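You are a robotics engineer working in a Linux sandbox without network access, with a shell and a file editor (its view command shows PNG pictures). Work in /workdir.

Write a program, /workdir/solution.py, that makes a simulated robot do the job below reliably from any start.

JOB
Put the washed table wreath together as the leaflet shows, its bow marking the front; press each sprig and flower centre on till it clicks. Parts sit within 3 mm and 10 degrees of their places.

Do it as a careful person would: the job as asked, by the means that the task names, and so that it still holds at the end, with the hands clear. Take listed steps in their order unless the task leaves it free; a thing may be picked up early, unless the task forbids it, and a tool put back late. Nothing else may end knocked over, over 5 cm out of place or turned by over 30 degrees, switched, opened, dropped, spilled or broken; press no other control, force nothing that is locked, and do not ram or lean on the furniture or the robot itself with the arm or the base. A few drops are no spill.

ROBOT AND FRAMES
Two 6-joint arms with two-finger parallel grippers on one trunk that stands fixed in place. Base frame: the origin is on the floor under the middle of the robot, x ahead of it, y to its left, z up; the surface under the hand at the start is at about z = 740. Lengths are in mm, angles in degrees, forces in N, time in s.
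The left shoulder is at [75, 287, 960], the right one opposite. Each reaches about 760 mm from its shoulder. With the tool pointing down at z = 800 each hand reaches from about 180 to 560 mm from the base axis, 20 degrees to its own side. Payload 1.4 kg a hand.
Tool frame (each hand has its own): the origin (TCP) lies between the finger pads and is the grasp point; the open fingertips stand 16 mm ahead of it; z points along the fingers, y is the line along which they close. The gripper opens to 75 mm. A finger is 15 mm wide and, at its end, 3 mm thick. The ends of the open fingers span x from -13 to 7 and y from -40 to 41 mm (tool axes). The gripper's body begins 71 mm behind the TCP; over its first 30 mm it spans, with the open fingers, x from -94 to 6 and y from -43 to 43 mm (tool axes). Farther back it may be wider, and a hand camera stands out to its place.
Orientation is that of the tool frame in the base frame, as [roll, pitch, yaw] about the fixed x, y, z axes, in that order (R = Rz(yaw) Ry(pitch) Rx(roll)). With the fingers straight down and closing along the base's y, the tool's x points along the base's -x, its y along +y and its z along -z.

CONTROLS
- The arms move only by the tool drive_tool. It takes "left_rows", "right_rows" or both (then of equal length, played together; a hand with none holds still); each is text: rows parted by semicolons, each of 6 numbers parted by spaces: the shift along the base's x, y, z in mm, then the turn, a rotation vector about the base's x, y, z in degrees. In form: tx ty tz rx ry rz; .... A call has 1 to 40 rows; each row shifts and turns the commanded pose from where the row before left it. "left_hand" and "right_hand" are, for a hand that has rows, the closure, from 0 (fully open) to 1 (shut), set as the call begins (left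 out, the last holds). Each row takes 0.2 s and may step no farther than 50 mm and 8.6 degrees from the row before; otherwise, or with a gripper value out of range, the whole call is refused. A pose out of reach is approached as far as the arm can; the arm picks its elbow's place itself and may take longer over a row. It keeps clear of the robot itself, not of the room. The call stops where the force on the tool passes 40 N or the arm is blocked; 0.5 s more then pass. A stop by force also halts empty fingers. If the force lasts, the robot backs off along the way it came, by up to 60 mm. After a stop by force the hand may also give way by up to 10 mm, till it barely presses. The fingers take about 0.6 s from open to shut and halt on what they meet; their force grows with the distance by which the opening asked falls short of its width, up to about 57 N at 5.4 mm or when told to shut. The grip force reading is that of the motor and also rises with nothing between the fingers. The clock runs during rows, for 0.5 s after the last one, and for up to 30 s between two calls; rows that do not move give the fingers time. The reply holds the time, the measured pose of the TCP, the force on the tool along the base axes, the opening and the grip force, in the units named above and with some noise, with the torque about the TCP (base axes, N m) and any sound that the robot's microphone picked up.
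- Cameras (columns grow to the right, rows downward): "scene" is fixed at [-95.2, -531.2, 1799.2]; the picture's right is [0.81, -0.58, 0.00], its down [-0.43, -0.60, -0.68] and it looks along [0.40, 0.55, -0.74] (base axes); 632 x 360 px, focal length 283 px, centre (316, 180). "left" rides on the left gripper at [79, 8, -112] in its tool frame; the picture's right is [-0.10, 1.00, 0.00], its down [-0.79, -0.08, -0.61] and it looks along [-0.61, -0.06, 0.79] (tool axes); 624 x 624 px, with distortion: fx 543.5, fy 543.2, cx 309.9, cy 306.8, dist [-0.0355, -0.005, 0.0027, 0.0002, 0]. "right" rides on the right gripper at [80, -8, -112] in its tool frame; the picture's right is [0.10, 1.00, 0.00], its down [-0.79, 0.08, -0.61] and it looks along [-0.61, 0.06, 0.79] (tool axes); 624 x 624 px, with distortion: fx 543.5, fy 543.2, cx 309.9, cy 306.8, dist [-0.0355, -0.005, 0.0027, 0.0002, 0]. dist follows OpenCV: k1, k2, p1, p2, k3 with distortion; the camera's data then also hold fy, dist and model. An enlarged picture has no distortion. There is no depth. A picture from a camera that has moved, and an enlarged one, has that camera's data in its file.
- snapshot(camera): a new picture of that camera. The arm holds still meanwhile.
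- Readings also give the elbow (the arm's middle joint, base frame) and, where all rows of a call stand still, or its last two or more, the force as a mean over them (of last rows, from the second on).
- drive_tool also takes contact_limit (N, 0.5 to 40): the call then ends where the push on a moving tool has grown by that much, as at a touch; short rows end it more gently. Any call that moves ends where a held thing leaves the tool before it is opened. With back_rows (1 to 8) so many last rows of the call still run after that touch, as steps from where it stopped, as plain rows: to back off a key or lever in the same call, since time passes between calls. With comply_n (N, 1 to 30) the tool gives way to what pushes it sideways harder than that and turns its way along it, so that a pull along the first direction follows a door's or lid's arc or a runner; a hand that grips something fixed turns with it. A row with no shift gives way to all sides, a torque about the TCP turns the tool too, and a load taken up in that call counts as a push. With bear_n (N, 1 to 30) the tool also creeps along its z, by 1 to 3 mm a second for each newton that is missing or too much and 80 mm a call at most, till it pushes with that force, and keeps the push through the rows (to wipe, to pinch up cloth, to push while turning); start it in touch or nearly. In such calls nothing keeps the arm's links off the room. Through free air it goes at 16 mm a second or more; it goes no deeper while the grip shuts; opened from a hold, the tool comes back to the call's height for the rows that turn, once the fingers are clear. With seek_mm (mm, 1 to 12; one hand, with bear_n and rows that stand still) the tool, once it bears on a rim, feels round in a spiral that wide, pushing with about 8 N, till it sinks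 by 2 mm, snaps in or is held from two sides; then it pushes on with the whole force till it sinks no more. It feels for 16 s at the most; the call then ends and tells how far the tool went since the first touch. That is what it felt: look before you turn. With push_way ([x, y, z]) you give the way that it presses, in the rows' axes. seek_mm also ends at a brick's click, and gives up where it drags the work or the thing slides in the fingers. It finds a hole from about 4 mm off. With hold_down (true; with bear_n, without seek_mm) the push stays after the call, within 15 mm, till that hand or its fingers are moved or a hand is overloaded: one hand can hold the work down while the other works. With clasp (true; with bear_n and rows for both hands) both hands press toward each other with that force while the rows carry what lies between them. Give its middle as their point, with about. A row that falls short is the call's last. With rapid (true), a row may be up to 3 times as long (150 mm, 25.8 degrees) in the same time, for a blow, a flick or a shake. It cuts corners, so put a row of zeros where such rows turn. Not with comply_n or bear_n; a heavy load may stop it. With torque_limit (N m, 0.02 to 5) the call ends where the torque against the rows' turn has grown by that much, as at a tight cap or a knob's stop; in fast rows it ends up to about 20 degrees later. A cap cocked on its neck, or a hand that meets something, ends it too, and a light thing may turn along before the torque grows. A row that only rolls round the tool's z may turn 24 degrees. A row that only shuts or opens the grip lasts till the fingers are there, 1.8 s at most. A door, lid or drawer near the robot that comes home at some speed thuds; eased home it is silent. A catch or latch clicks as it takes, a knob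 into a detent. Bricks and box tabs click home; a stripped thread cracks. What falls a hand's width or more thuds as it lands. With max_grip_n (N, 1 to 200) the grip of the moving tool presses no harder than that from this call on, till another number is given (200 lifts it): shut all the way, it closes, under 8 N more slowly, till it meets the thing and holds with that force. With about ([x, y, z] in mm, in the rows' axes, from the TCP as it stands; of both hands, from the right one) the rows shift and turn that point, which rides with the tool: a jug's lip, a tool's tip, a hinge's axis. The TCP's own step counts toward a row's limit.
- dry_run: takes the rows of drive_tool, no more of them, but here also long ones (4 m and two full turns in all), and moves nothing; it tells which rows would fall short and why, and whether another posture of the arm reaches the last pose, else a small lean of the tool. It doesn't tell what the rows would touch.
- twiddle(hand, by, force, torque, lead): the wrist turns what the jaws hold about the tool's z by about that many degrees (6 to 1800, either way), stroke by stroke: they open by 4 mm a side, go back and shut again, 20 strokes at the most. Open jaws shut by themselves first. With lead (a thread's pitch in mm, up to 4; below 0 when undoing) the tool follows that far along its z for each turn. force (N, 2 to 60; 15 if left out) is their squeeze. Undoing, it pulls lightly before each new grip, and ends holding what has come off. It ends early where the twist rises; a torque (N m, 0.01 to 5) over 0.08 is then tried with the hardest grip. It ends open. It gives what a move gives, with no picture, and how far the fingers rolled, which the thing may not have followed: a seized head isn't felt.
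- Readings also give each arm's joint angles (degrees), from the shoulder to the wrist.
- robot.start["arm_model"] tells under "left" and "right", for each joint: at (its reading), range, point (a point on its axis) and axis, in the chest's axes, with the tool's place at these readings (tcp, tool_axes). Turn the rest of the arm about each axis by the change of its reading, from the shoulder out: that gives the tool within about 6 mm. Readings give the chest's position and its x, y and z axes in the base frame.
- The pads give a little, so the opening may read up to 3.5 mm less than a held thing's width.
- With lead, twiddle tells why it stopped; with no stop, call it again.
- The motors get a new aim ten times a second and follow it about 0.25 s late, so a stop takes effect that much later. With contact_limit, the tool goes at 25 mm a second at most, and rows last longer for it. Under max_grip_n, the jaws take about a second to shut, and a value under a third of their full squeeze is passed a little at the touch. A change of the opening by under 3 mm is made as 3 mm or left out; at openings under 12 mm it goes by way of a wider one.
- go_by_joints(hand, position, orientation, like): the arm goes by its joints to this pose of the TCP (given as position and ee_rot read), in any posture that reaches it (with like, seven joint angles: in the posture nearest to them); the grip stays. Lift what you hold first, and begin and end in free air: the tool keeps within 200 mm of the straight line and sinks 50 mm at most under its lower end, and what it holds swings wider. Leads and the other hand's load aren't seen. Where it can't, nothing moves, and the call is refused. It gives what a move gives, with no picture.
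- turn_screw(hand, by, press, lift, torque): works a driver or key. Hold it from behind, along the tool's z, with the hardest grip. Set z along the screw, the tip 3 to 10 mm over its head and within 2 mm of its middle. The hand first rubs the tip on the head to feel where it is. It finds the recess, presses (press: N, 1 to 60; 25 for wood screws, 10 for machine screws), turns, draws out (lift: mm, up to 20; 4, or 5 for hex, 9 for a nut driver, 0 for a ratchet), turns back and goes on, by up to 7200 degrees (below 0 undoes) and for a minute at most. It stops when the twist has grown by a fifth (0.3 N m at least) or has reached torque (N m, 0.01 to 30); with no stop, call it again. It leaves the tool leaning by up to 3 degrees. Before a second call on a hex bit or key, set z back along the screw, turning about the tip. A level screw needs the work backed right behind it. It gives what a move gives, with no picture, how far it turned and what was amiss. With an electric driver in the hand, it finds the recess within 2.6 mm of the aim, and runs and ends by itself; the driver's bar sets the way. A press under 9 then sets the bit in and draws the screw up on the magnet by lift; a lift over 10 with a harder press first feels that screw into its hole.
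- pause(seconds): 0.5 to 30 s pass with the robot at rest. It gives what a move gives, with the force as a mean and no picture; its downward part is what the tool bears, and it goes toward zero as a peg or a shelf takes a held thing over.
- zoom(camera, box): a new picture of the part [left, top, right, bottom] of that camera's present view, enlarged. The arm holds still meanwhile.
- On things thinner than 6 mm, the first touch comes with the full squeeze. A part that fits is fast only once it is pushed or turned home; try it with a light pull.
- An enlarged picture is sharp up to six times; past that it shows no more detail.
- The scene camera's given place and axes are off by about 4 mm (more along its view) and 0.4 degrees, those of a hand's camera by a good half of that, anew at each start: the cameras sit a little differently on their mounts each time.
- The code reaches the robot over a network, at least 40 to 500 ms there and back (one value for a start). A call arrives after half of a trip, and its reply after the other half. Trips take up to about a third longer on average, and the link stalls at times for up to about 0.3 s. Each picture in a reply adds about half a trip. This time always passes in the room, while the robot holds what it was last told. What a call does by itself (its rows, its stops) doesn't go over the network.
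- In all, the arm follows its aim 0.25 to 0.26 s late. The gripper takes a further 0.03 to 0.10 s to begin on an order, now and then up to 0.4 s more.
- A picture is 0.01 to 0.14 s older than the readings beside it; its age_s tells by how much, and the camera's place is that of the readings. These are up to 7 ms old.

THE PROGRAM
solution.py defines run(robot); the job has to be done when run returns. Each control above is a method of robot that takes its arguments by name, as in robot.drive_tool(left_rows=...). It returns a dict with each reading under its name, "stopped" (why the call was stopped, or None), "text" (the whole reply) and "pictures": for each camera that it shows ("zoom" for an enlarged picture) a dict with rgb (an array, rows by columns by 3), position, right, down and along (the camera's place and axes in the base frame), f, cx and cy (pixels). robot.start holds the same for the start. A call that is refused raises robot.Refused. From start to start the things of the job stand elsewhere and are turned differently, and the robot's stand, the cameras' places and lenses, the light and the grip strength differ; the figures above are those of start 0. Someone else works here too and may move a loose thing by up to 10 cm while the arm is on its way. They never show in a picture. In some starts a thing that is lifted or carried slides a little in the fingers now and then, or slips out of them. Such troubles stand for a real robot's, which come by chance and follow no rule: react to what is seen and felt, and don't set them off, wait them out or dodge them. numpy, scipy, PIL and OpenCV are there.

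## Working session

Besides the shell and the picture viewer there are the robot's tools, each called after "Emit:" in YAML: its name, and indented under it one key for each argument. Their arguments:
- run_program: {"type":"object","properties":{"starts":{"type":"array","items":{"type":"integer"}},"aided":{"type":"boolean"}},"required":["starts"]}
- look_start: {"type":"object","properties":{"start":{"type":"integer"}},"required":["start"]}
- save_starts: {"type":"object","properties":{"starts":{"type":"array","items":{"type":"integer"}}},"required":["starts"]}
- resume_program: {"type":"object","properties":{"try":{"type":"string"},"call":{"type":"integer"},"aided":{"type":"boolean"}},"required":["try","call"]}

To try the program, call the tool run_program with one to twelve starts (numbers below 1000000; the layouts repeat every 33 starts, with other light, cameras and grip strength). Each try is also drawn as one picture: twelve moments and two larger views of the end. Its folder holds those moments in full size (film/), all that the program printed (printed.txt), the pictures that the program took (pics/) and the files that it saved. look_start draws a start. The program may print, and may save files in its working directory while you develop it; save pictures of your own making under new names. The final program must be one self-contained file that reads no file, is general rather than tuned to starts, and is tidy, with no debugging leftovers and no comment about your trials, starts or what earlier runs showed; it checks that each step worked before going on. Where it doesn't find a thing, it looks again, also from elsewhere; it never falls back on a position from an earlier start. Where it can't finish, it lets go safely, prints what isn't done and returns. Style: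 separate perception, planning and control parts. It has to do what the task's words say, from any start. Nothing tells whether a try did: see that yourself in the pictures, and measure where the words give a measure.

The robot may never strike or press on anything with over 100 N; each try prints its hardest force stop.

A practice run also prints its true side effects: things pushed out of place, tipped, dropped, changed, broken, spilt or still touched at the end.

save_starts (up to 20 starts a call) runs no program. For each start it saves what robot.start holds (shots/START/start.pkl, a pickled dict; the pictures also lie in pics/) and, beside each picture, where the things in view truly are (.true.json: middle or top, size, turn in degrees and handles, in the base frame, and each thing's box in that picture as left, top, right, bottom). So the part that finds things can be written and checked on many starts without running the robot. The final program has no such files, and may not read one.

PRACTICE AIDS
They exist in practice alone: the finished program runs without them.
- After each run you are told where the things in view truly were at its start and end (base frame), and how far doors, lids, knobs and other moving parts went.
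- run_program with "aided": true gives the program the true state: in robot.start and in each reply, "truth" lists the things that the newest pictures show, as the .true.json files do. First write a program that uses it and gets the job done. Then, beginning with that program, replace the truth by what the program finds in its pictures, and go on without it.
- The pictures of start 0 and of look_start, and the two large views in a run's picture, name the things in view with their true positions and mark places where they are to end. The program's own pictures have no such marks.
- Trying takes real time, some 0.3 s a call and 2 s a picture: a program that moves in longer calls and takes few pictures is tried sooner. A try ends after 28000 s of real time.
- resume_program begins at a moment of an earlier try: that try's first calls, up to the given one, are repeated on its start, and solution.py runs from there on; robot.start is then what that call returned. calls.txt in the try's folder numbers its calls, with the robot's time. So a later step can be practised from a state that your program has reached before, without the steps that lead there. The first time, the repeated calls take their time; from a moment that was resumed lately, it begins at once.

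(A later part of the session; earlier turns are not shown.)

```bash
cd /workdir && ls && wc -l src/*.py && cat mk.sh && cat src/00_head.py src/10_geometry.py src/20_model.py
```

```text
aimstat.py
aimtest.py
body.py
dev.py
fake.py
mk.sh
mont.py
old
pics
runs
shots
show.py
solution.py
src
start0
worlds.pkl
    14 src/00_head.py
   278 src/10_geometry.py
   321 src/20_model.py
   195 src/30_ring.py
    93 src/35_colour.py
   201 src/40_parts.py
   108 src/45_aim.py
   178 src/50_routes.py
   295 src/55_holds.py
   160 src/70_control.py
   298 src/80_job.py
  2141 total
#!/bin/sh
cd /workdir
if [ "$1" = final ]; then cat src/*.py > solution.py; else cat src/*.py dev.py $1 > solution.py; fi
python3 -c "import ast;ast.parse(open('solution.py').read())"
"""Puts the table wreath together: candle, berry sprigs, leaf sprigs, flowers, flower centres."""

from collections import Counter
from copy import copy
from dataclasses import dataclass, field
from functools import cached_property, lru_cache

import cv2
import numpy as np
from scipy.ndimage import map_coordinates
from scipy.optimize import least_squares
from scipy.spatial import cKDTree
from scipy.spatial.transform import Rotation

# ======================================================================================
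# GEOMETRY (mm and degrees; a pose is a 4 x 4 matrix, and most helpers take stacks)
# ======================================================================================

X, Y, Z = np.eye(3)
HANDS = ("left", "right")


def unit(v):
    v = np.asarray(v, float)
    return v / np.maximum(np.linalg.norm(v, axis=-1, keepdims=True), 1e-9)


def norm(v):
    return np.linalg.norm(v, axis=-1)


def heading(deg):
    a = np.radians(deg)
    return np.stack([np.cos(a), np.sin(a), np.zeros_like(a)], -1)


def bearing(v):
    return np.degrees(np.arctan2(v[..., 1], v[..., 0]))


def angle_between(a, b):
    return np.degrees(np.arccos(np.clip((unit(a) * unit(b)).sum(-1), -1, 1)))


def turn(axis, deg):
    """Rotation matrices about one axis."""
    x, y, z = unit(axis)
    cross = np.array([[0, -z, y], [z, 0, -x], [-y, x, 0]])
    a = np.radians(np.asarray(deg, float))[..., None, None]
    return np.eye(3) + np.sin(a) * cross + (1 - np.cos(a)) * (cross @ cross)


def from_rotvec(v):
    return Rotation.from_rotvec(v, degrees=True).as_matrix()


def to_rotvec(matrix):
    return Rotation.from_matrix(matrix).as_rotvec(degrees=True)


def pose(position=(0, 0, 0), rotation=np.eye(3)):
    position, rotation = np.asarray(position, float), np.asarray(rotation, float)
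    out = np.zeros(np.broadcast_shapes(position.shape[:-1], rotation.shape[:-2]) + (4, 4))
    out[..., :3, :3], out[..., :3, 3], out[..., 3, 3] = rotation, position, 1
    return out


def inverse(frame):
    back = np.swapaxes(frame[..., :3, :3], -1, -2)
    return pose(-(back @ frame[..., :3, 3:])[..., 0], back)


def apply(frame, points):
    """Points (n, 3) or one point, given in a frame (or in each of a stack), in the outer frame."""
    points = np.asarray(points, float)
    if points.ndim == 1:
        return frame[..., :3, :3] @ points + frame[..., :3, 3]
    return points @ np.swapaxes(frame[..., :3, :3], -1, -2) + frame[..., None, :3, 3]


def shifted(frame, step):
    return pose(frame[..., :3, 3] + step, frame[..., :3, :3])


def nudged(frame, six):
    """The frame shifted and turned by six numbers in its own axes."""
    return frame @ pose(six[:3], from_rotvec(six[3:6]))


def axis_frame(origin, axis, x_hint=X):
    """A frame with its z along the axis."""
    z = unit(axis)
    x = x_hint if abs(z @ unit(x_hint)) < 0.99 else np.roll(x_hint, 1)
    x = unit(x - z * (x @ z))
    return pose(origin, np.stack([x, np.cross(z, x), z], -1))


def tool_down(yaw, pitch=0.0, lean=0.0):
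    """Fingers down, the camera's side facing away from yaw; pitch tips the fingers toward yaw."""
    return turn(Z, yaw) @ turn(X, lean) @ turn(Y, -np.asarray(pitch, float)) @ np.diag([-1.0, 1.0, -1.0])


class Kinematics:
    """Closed-form kinematics of one arm: yaw, three parallel pitches, wrist yaw and roll."""

    JOINTS = [0, 1, 3, 4, 5, 6]
    STRAIGHT = np.array([0.0, 0.0, 90.0, 0.0, 90.0, 0.0])

    def __init__(self, start, hand):
        model = start["arm_model"][hand]
        chest = pose(start["chest position"], np.array(start["chest axes"]).T)
        at = np.array(model["at"])[self.JOINTS]
        axes = unit(np.array(model["axis"])[self.JOINTS])
        points = np.array(model["point"], float)[self.JOINTS]
        tool = pose(model["tcp"], Rotation.from_matrix(np.array(model["tool_axes"]).T).as_matrix())
        self.start_tool = chest @ tool
        self.limits = np.array(model["range"])[self.JOINTS]
        moved = pose()
        for i in range(6):
            spin = turn(axes[i], self.STRAIGHT[i] - at[i])
            step = pose(points[i] - spin @ points[i], spin)
            points[i], axes[i] = apply(moved, points[i]), moved[:3, :3] @ axes[i]
            moved = moved @ step
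        self.signs = np.sign([axes[0, 2], 1, 1, 1, axes[4, 2], axes[5, 0]])
        self.base = apply(chest, [points[0, 0], points[0, 1], points[1, 2]])
        self.shoulder = (points[1, 0] - points[0, 0]) * X
        self.upper, self.fore = (points[2] - points[1]) * [0, 0, 1], (points[3] - points[2]) * [1, 0, 1]
        self.wrist = (points[4, 0] - points[3, 0]) * X
        self.tool_offset = ((moved @ tool)[:3, 3] - points[3] - self.wrist) * [1, 0, 1]
        self.tool_axes = np.array([[0.0, 0, 1], [0, 1, 0], [-1, 0, 0]])

    def chain(self, joints):
        """The tool's pose, and the shoulder, elbow, wrist pitch and wrist yaw points."""
        a = (np.asarray(joints, float) - self.STRAIGHT) * self.signs
        plane = turn(Z, a[..., 0])
        pitch = np.cumsum(a[..., 1:4], -1)
        links = [plane @ turn(Y, pitch[..., i]) for i in range(3)]
        points = [self.base + plane @ self.shoulder]
        for link, vector in zip(links, (self.upper, self.fore, self.wrist)):
            points.append(points[-1] + link @ vector)
        hand = links[2] @ turn(Z, a[..., 4]) @ turn(X, a[..., 5])
        return pose(points[-1] + hand @ self.tool_offset, hand @ self.tool_axes), np.stack(points, -2)

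    def forward(self, joints):
        return self.chain(joints)[0]

    def inverse(self, tool):
        """Joint angles for the pose; NaN where it lies beyond the arm's length."""
        hand = tool[..., :3, :3] @ self.tool_axes.T
        wrist = tool[..., :3, 3] - hand @ self.tool_offset - self.base
        yaw = bearing(wrist)
        local = turn(Z, -yaw) @ hand
        swing = np.degrees(np.arcsin(np.clip(local[..., 1, 0], -1, 1)))
        pitch = np.degrees(np.arctan2(-local[..., 2, 0], local[..., 0, 0]))
        roll = np.degrees(np.arctan2(-local[..., 1, 2], local[..., 1, 1]))
        out = norm(wrist[..., :2]) - self.shoulder[0] - self.wrist[0] * np.cos(np.radians(pitch))
        up = wrist[..., 2] + self.wrist[0] * np.sin(np.radians(pitch))
        upper, fore, span = norm(self.upper), norm(self.fore), np.hypot(out, up)
        with np.errstate(invalid="ignore"):
            bend = np.degrees(np.arccos((span**2 - upper**2 - fore**2) / (2 * upper * fore)))
            lift = np.degrees(np.arccos((span**2 + upper**2 - fore**2) / (2 * upper * span)))
        shoulder = np.degrees(np.arctan2(out, up)) - lift
        elbow = bend - np.degrees(np.arctan2(self.fore[0], self.fore[2]))
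        return np.stack([yaw, shoulder, elbow, pitch - shoulder - elbow, swing, roll], -1) * self.signs + self.STRAIGHT

    def margin(self, joints):
        """Degrees to the nearest joint limit, the stretched elbow included."""
        low = self.limits[:, 0].copy()
        low[2] = max(low[2], 22.0)
        low[4] = max(low[4], 14.0)
        high = np.minimum(self.limits[:, 1], [180, 180, 180, 180, 166, 180])
        return np.nan_to_num(np.minimum(joints - low, high - joints).min(-1), nan=-99.0)

    def jacobian(self, joints):
        """The tool's shift (mm) and turn (degrees) per degree of each joint."""
        here, there = self.forward(joints), self.forward(joints + 0.01 * np.eye(6))
        return np.hstack([there[:, :3, 3] - here[:3, 3], to_rotvec(there[:, :3, :3] @ here[:3, :3].T)]).T / 0.01


class View:
    """One picture with its lens and the pose that the camera is believed to have."""

    def __init__(self, picture):
        self.rgb = np.asarray(picture["rgb"])
        axes = np.array([picture["right"], picture["down"], picture["along"]], float).T
        self.stated = pose(picture["position"], Rotation.from_matrix(axes).as_matrix())
        self.pose = self.stated
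        self.focal = np.array([picture["f"], picture.get("fy", picture["f"])], float)
        self.middle = np.array([picture["cx"], picture["cy"]], float) - 0.5
        self.distortion = np.array(picture.get("dist", np.zeros(5)), float)
        self.size = np.array(self.rgb.shape[1::-1])
        self.arm, self.joints, self.hidden = None, None, None

    @cached_property
    def labels(self):
        return label_colours(self)

    @property
    def eye(self):
        return self.pose[:3, 3]

    def project(self, points, camera=None):
        camera = self.pose if camera is None else camera
        local = (np.asarray(points, float) - camera[:3, 3]) @ camera[:3, :3]
        depth = np.maximum(local[..., 2], 1.0)
        x, y = np.clip(local[..., 0] / depth, -1.6, 1.6), np.clip(local[..., 1] / depth, -1.6, 1.6)
        k1, k2, p1, p2, k3 = self.distortion
        r2 = x * x + y * y
        gain = 1 + r2 * (k1 + r2 * (k2 + r2 * k3))
        bent = np.stack([x * gain + 2 * p1 * x * y + p2 * (r2 + 2 * x * x),
                         y * gain + p1 * (r2 + 2 * y * y) + 2 * p2 * x * y], -1)
        return bent * self.focal + self.middle

    def ray(self, pixels):
        pixels = np.asarray(pixels, float)
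        matrix = np.array([[self.focal[0], 0, self.middle[0]], [0, self.focal[1], self.middle[1]], [0, 0, 1]])
        flat = cv2.undistortPoints(pixels.reshape(-1, 1, 2), matrix, self.distortion).reshape(-1, 2)
        return unit(np.c_[flat, np.ones(len(flat))] @ self.pose[:3, :3].T).reshape(pixels.shape[:-1] + (3,))

    def on_level(self, pixels, height):
        ray = self.ray(pixels)
        return self.eye + ray * ((height - self.eye[2]) / np.minimum(ray[..., 2], -1e-3))[..., None]

    def scale(self, point):
        """Pixels per millimetre at the point."""
        return self.focal[0] / max((point - self.eye) @ self.pose[:3, 2], 1.0)

    def inside(self, pixels, border=0):
        return ((pixels >= border) & (pixels <= self.size - 1 - border)).all(-1)


def sample(image, pixels):
    return map_coordinates(image, [pixels[..., 1], pixels[..., 0]], order=1, mode="nearest")


def grid(*axes):
    """All combinations of the given values, one array for each axis."""
    return [values.ravel() for values in np.meshgrid(*[np.asarray(a, float) for a in axes], indexing="ij")]


def between(first, second, count):
    """Poses on the straight way from one pose to another, without the first."""
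    shares = np.linspace(0, 1, count + 1)[1:, None]
    swing = to_rotvec(second[:3, :3] @ first[:3, :3].T)
    return pose(first[:3, 3] + shares * (second[:3, 3] - first[:3, 3]), from_rotvec(shares * swing) @ first[:3, :3])


class Solid:
    """A box, or a cylinder along z, given by its middle and its half sizes."""

    def __init__(self, frame, half, is_round=False):
        self.back, self.half, self.is_round = inverse(frame), np.array(half, float), is_round
        reach = np.abs(frame[:3, :3]) @ self.half
        self.low, self.high = frame[:3, 3] - reach, frame[:3, 3] + reach

    def distance(self, points):
        beyond = np.abs(apply(self.back, points))
        if self.is_round:
            beyond = np.stack([np.hypot(beyond[:, 0], beyond[:, 1]), beyond[:, 2]], -1)
        beyond = beyond - self.half[-beyond.shape[1]:]
        return norm(np.maximum(beyond, 0)) + np.minimum(beyond.max(1), 0)


def cylinder_solid(frame, x, y, low, high, radius):
    return Solid(frame @ pose([x, y, (low + high) / 2]), (radius, radius, (high - low) / 2), True)


def box_solid(frame, xs, ys, zs):
    bounds = np.array([xs, ys, zs], float)
    return Solid(frame @ pose(bounds.mean(1)), (bounds[:, 1] - bounds[:, 0]) / 2)


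def clearance(centres, radii, solids, limit=25.0):
    """For each set of balls (sets, balls, 3), the least gap to the solids, up to the limit."""
    gaps = np.full(centres.shape[:2], float(limit))
    if not gaps.size:
        return np.zeros(len(centres))
    reach = np.broadcast_to(radii, gaps.shape[1:])[:, None] + limit
    low, high = centres.min(0) - reach, centres.max(0) + reach
    for solid in solids:
        near = np.flatnonzero(((low < solid.high) & (high > solid.low)).all(1))
        if len(near):
            found = solid.distance(centres[:, near].reshape(-1, 3)).reshape(len(centres), -1)
            gaps[:, near] = np.minimum(gaps[:, near], found - (reach[near, 0] - limit))
    return gaps.min(1)


def ball_gap(centres, radii, other_centres, other_radii):
    """The least gap between two sets of balls; either may be a stack of sets."""
    squared = ((centres**2).sum(-1)[..., :, None] + (other_centres**2).sum(-1)[..., None, :]
               - 2 * centres @ np.swapaxes(other_centres, -1, -2))
    return (np.sqrt(np.maximum(squared, 0)) - radii[:, None] - other_radii).min((-1, -2))


# ======================================================================================
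# MODEL: the things of the job, the arms, and what is known of the table
# ======================================================================================

TABLE_Z = 740.0
TRAY_Z, RIM_TOP = 744.0, 752.0
TRAY_HALF = np.array([150.0, 105.0])

# The ring's frame lies on the floor under its middle, with x toward the bow.
PLATE_RADIUS, PLATE_TOP = 121.0, 750.0
PEG_CIRCLE = 88.0
RING_RADIUS, RING_TOP = 104.0, 767.0
PEG_TOP, PEG_RADIUS = 779.0, 2.4
STEM_RADIUS, FLANGE_Z, FLANGE_RADIUS, STEM_TOP = 3.4, 803.0, 8.0, 818.0
FLOWER_TOP, HOLDER_TOP = 811.0, 762.0
BOW = np.stack(grid((104, 108, 112), np.arange(-16, 17, 2), (758, 762, 766)), 1)

# What the leaflet shows on the twelve pegs, anticlockwise from the bow as seen from above.
LEAFLET = ("berry", "purple", "leaf", "berry", "pink", "leaf") * 2
PEGS = PEG_CIRCLE * heading(15.0 + 30.0 * np.arange(12))
STEMS = (1, 4, 7, 10)

FAMILY = {"candle": "candle", "berry": "sprig", "leaf": "sprig", "pink": "flower", "purple": "flower", "centre": "centre"}

# The firm body of each part, as cylinders (bottom, top, radius) on its axis.
SHAPES = {"candle": ((0, 90, 25), (90, 107, 4)), "sprig": ((0, 14, 6.5), (14, 61, 16)),
          "flower": ((0, 8, 24),), "centre": ((0, 16, 9),)}

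# The robot's own bench, mast and shoulders, and how far out it can take things from the table.
SHOULDER, REACH = (75.0, 287.0), 715.0
HOME = {"left": pose([270, 300, 985], tool_down(-10)), "right": pose([270, -270, 985], tool_down(15))}
STAND = [box_solid(pose(), (-150, 175), (-450, 450), (800, 890)), box_solid(pose(), (-110, 60), (-60, 60), (890, 1700)),
         cylinder_solid(pose(), 60, 300, 890, 1005, 66), cylinder_solid(pose(), 60, -300, 890, 1005, 66)]


def room_solids(ring, surveyed):
    """Keep-outs: the wall at the counter's right end with what hangs there, and the leaflet till it has been seen."""
    frame = pose(ring[:3, 3])
    found = [box_solid(frame, (-900, 600), (-900, -610), (740, 1400)), box_solid(frame, (-900, -130), (-900, -545), (820, 1200))]
    return found if surveyed else found + [box_solid(frame, (215, 600), (-260, 200), (740, 1040))]


def peg_cylinders(index):
    """One peg as rows of x, y, bottom, top, radius."""
    x, y, _ = PEGS[index]
    if index not in STEMS:
        return [(x, y, RING_TOP, PEG_TOP, PEG_RADIUS)]
    return [(x, y, RING_TOP, FLANGE_Z - 0.2, STEM_RADIUS), (x, y, FLANGE_Z - 0.2, FLANGE_Z, FLANGE_RADIUS),
            (x, y, FLANGE_Z, STEM_TOP, PEG_RADIUS)]


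def cylinder_points(cylinder, count=16):
    x, y, low, high, radius = cylinder
    rim = radius * heading(np.arange(count) * 360.0 / count) + [x, y, 0]
    return np.vstack([rim + low * Z, rim + high * Z])


@dataclass(eq=False)
class Part:
    """A loose or fitted part; its frame lies in the middle of its underside, with z along its axis."""
    kind: str
    frame: np.ndarray
    views: list = field(default_factory=list)

    @property
    def family(self):
        return FAMILY[self.kind]

    @property
    def shape(self):
        return SHAPES[self.family]

    @property
    def length(self):
        return self.shape[-1][1]

    @property
    def radius(self):
        return max(radius for _, _, radius in self.shape)

    @property
    def axis(self):
        return self.frame[:3, 2]

    @property
    def middle(self):
        return apply(self.frame, self.length / 2 * Z)

    @property
    def upright(self):
        return self.axis[2] > 0.7

    def solids(self, wider=0.0):
        return [cylinder_solid(self.frame, 0, 0, low, high, radius + wider) for low, high, radius in self.shape]

    def outline(self):
        """Point sets whose hulls cover what shows of the part."""
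        pieces = ((0, 14, 7), (18, 58, 18)) if self.family == "sprig" else self.shape
        return [apply(self.frame, cylinder_points((0, 0) + piece, 12)) for piece in pieces]

    def hull(self):
        """Points on the part's rims and walls, in its own frame."""
        return np.vstack([cylinder_points((0, 0, low + inset, high - inset, radius), 12) for low, high, radius in self.shape
                          for inset in np.arange(0, (high - low) / 2 - 3, 14)])


@dataclass(eq=False)
class Seat:
    """A part's place on the ring: where its underside belongs, and how far it slides on to get there."""
    kind: str
    spot: np.ndarray
    depth: float
    clicks: bool
    filled: bool = False

    def frame(self, ring):
        return ring @ pose(self.spot)


def leaflet_steps():
    """The seats, step by step in the leaflet's order."""
    def sprigs(kind):
        return [Seat(kind, PEGS[i] + RING_TOP * Z, PEG_TOP - RING_TOP, True) for i in range(12) if LEAFLET[i] == kind]
    return [[Seat("candle", PLATE_TOP * Z, HOLDER_TOP - PLATE_TOP, False)], sprigs("berry"), sprigs("leaf"),
            [Seat(LEAFLET[i], PEGS[i] + FLANGE_Z * Z, STEM_TOP - FLANGE_Z, False) for i in STEMS],
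            [Seat("centre", PEGS[i] + FLOWER_TOP * Z, STEM_TOP - FLOWER_TOP, True) for i in STEMS]]


def finger_corners(width, side):
    """Corner points (tool frame) of the thin front and of the thick root of one finger."""
    def slab(z, x_low, thickness):
        return [(x, side * (width / 2 + y), z) for x in (x_low, 6.5) for y in (0, thickness)]
    waist = slab(-18, -39, 8)
    return np.array(slab(16, -6.5, 3) + waist, float), np.array(waist + slab(-50, -86, 28) + slab(-72, -86, 28), float)


@lru_cache(maxsize=None)
def gripper_balls(hand, width):
    """The gripper with its camera as balls in the tool frame: centres and radii."""
    balls = []
    for z, x_low, radius, count in ((14.5, -8, 1.5, 4), (11, -12, 1.7, 5), (7, -16, 2, 5), (2, -21, 2.3, 5), (-4, -27, 2.7, 6),
                                    (-10, -33, 3.2, 6), (-17, -41, 4.2, 6), (-25, -50, 6, 6), (-35, -64, 9, 5),
                                    (-47, -84, 13, 5), (-60, -88, 14, 5)):
        balls += [(x, side * (width / 2 + radius), z, radius) for x in np.linspace(x_low + radius, 7.5 - radius, count) for side in (-1, 1)]
    balls += [(x, y, -85, 15) for x in (-80, -56, -32, -9) for y in (-30, 0, 30)]
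    balls += [(-44, 0, z, 37) for z in (-118, -148, -178)]
    aside = 8 if hand == "left" else -8
    balls += [(x, aside * x / 85, -123, 7) for x in range(0, 70, 11)] + [(85, aside, -122, 20)]
    return np.array(balls, float)[:, :3], np.array(balls, float)[:, 3]


class Arm:
    """What is known of one arm. Joint angles are given as the motors read them, less the play in the gears."""

    STIFFNESS = np.array([80.0, 80, 80, 10, 10, 10])

    def __init__(self, start, hand):
        self.hand = hand
        self.kinematics = Kinematics(start, hand)
        self.stated_mount = inverse(self.kinematics.start_tool) @ View(start["pictures"][hand]).stated
        self.set_errors(np.zeros(17))
        self.play = np.zeros(6)
        self.white = np.full(3, 180.0)
        self.held, self.hold, self.in_hand = None, None, None
        self.take_in(start)

    def set_errors(self, values):
        """Six joint zeros, the camera's seat on the gripper, and the shoulder's shift and lean."""
        base = pose(self.kinematics.base)
        self.errors, self.offsets = values, values[:6]
        self.mount = nudged(self.stated_mount, values[6:12])
        self.seat = nudged(base, np.r_[values[12:], 0]) @ inverse(base)

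    def take_in(self, reply):
        rotation = Rotation.from_euler("xyz", reply[self.hand + "_ee_rot"], degrees=True).as_matrix()
        self.joints = self.kinematics.inverse(pose(reply[self.hand + "_position"], rotation)) - self.play
        self.width = reply[self.hand + "_width"]
        self.force = np.array(reply[self.hand + "_force"])
        if self.held:
            self.held.frame = self.tool @ self.in_hand

    def grasp(self, part, hold):
        """The fingers have shut on the part: they centre it between them, and leave it be in their plane."""
        meant = inverse(hold.tools(0.0))
        aside = apply(inverse(self.tool), part.middle) - apply(meant, part.length / 2 * Z)
        self.held, self.hold, part.views = part, hold, []
        self.place_in_hand(shifted(meant, aside * [1, 0, 1]))

    def place_in_hand(self, in_hand):
        self.in_hand, self.held.frame = in_hand, self.tool @ in_hand

    def release(self):
        part, self.held = self.held, None
        return part

    def bend(self, joints):
        """What the joints' zeros and the links' weight add to the readings."""
        angles = np.radians(joints - Kinematics.STRAIGHT)
        pitch, none = angles[..., 1:4].sum(-1), 0 * angles[..., 0]
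        return self.offsets + np.stack([none, 0.37 * np.sin(angles[..., 1]), none, 0.86 * np.cos(pitch),
                                        -0.69 * np.sin(pitch) * np.sin(angles[..., 4]), none], -1)

    def tool_at(self, joints):
        return self.seat @ self.kinematics.forward(joints + self.bend(joints))

    def solve(self, tool):
        joints = self.kinematics.inverse(inverse(self.seat) @ tool)
        return joints - self.bend(joints - self.bend(joints))

    def margin(self, joints):
        return self.kinematics.margin(joints)

    def yielding(self, joints, point):
        """The joints are springs (N m per radian): by how many degrees each has to be commanded
        past the posture for each newton with which the point is to push straight down."""
        jacobian = self.kinematics.jacobian(joints)
        rise = np.degrees(jacobian[2]) + np.cross(jacobian[3:].T, point - self.tool_at(joints)[:3, 3])[:, 2]
        return -np.degrees(rise / 1000 / self.STIFFNESS)

    @property
    def home(self):
        return self.solve(HOME[self.hand])

    @property
    def tool(self):
        return self.tool_at(self.joints)

    def link_balls(self, joints):
        """The forearm and the wrist as balls."""
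        tool, points = self.kinematics.chain(joints + self.offsets)
        tool, points = self.seat @ tool, apply(self.seat, points)
        elbow, pitch, swing = points[..., 1:2, :], points[..., 2:3, :], points[..., 3:4, :]
        outer = np.cross(tool[..., None, :3, 2], unit(np.cross(pitch - elbow, pitch - points[..., :1, :])))
        forearm = elbow + (pitch - elbow) * np.linspace(0, 1, 6)[:, None]
        return np.concatenate([forearm, swing, swing + 45 * unit(outer), swing - 45 * unit(outer)], -2), np.full(9, 46.0)

    def balls(self, joints, width, load=None):
        """The arm and its gripper as balls, with the points (tool frame) of a load."""
        centres, radii = gripper_balls(self.hand, round(width))
        if load is not None:
            centres, radii = np.vstack([centres, load]), np.r_[radii, np.zeros(len(load))]
        links, link_radii = self.link_balls(joints)
        return np.concatenate([apply(self.tool_at(joints), centres), links], -2), np.r_[radii, link_radii]

    def own_gap(self, joints):
        """How far the camera and the gripper stay from the arm's own upper arm."""
        tool, points = self.kinematics.chain(joints)
        upper = points[..., :1, :] + (points[..., 1:2, :] - points[..., :1, :]) * np.linspace(0, 0.8, 6)[:, None]
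        return ball_gap(apply(tool, [(85, 0, -122), (-44, 0, -100), (0, 0, 0)]), np.array([24.0, 60, 30]), upper, np.full(6, 42.0))

    def load(self):
        return apply(self.in_hand, self.held.hull()) if self.held else None

    def solids(self, joints=None):
        """The arm as an obstacle, with what it holds."""
        joints = self.joints if joints is None else joints
        tool, side = self.tool_at(joints), self.width / 2
        found = [box_solid(tool, (-42, 10), (-side - 12, side + 12), (-20, 19)), box_solid(tool, (-96, 10), (-side - 32, side + 32), (-72, -20)),
                 box_solid(tool, (-96, 10), (-48, 48), (-200, -72)), box_solid(tool, (0, 108), (-30, 30), (-145, -99))]
        found += [cylinder_solid(pose(centre), 0, 0, -radius, radius, radius) for centre, radius in zip(*self.link_balls(joints))]
        return found + (Part(self.held.kind, tool @ self.in_hand).solids() if self.held else [])


class World:
    """What is known of the table: the ring, the trays, the loose parts and the fitted ones."""

    def __init__(self):
        self.ring = None
        self.room = []
        self.trays = []
        self.tray_pegs = []
        self.loose = []
        self.bare = np.zeros((0, 3))
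        self.steps = leaflet_steps()
        self.surveyed = False

    @property
    def fitted(self):
        return [Part(seat.kind, seat.frame(self.ring)) for step in self.steps for seat in step if seat.filled]

    def bare_pegs(self):
        """What still shows of the pegs, as cylinders in the ring's frame."""
        tops = [seat.spot + SHAPES[FAMILY[seat.kind]][0][1] * Z for step in self.steps for seat in step if seat.filled]
        found = []
        for x, y, low, high, radius in (cylinder for index in range(12) for cylinder in peg_cylinders(index)):
            low = max([low] + [top[2] for top in tops if np.hypot(top[0] - x, top[1] - y) < 1])
            found += [(x, y, low, high, radius)] if high > low else []
        return found

    def wanted(self):
        """How many parts of each kind are still to be fitted."""
        return Counter(seat.kind for step in self.steps for seat in step if not seat.filled)

    def floor(self, point):
        """The height of what a part rests on at this spot."""
        inside = [(np.abs(apply(inverse(tray), point)[:2]) < TRAY_HALF).all() for tray in self.trays]
        return TRAY_Z if any(inside) else TABLE_Z

    def part_solids(self, without=None):
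        return [solid for part in self.loose if part is not without for solid in part.solids()]

    def fixtures(self):
        """The ring with what is on it, and the trays' rims and pegs."""
        found = [solid for part in self.fitted for solid in part.solids()]
        if self.ring is not None:
            found += [cylinder_solid(self.ring, 0, 0, TABLE_Z, PLATE_TOP, PLATE_RADIUS), cylinder_solid(self.ring, 0, 0, TABLE_Z, RING_TOP, RING_RADIUS)]
            found += [cylinder_solid(self.ring, *c) for index in range(12) for c in peg_cylinders(index)]
        x, y = TRAY_HALF
        found += [box_solid(tray, xs, ys, (TABLE_Z, RIM_TOP)) for tray in self.trays for xs, ys in
                  (((-x, 6 - x), (-y, y)), ((x - 6, x), (-y, y)), ((-x, x), (-y, 6 - y)), ((-x, x), (y - 6, y)))]
        return found + [cylinder_solid(pose(), x, y, TRAY_Z, top, PEG_RADIUS) for x, y, top in self.tray_pegs]

    def floors(self):
        """The table's top and the trays' bottoms. Till the table has been seen, anything may stand on it."""
        table = box_solid(pose(), (0, 2000), (-2000, 2000), (0, TABLE_Z if self.surveyed else 858))
        return [table] + [Solid(shifted(tray, TABLE_Z * Z), np.r_[TRAY_HALF, TRAY_Z - TABLE_Z]) for tray in self.trays]

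    def solids(self, without=None):
        return STAND + self.room + self.floors() + self.fixtures() + self.part_solids(without)
```

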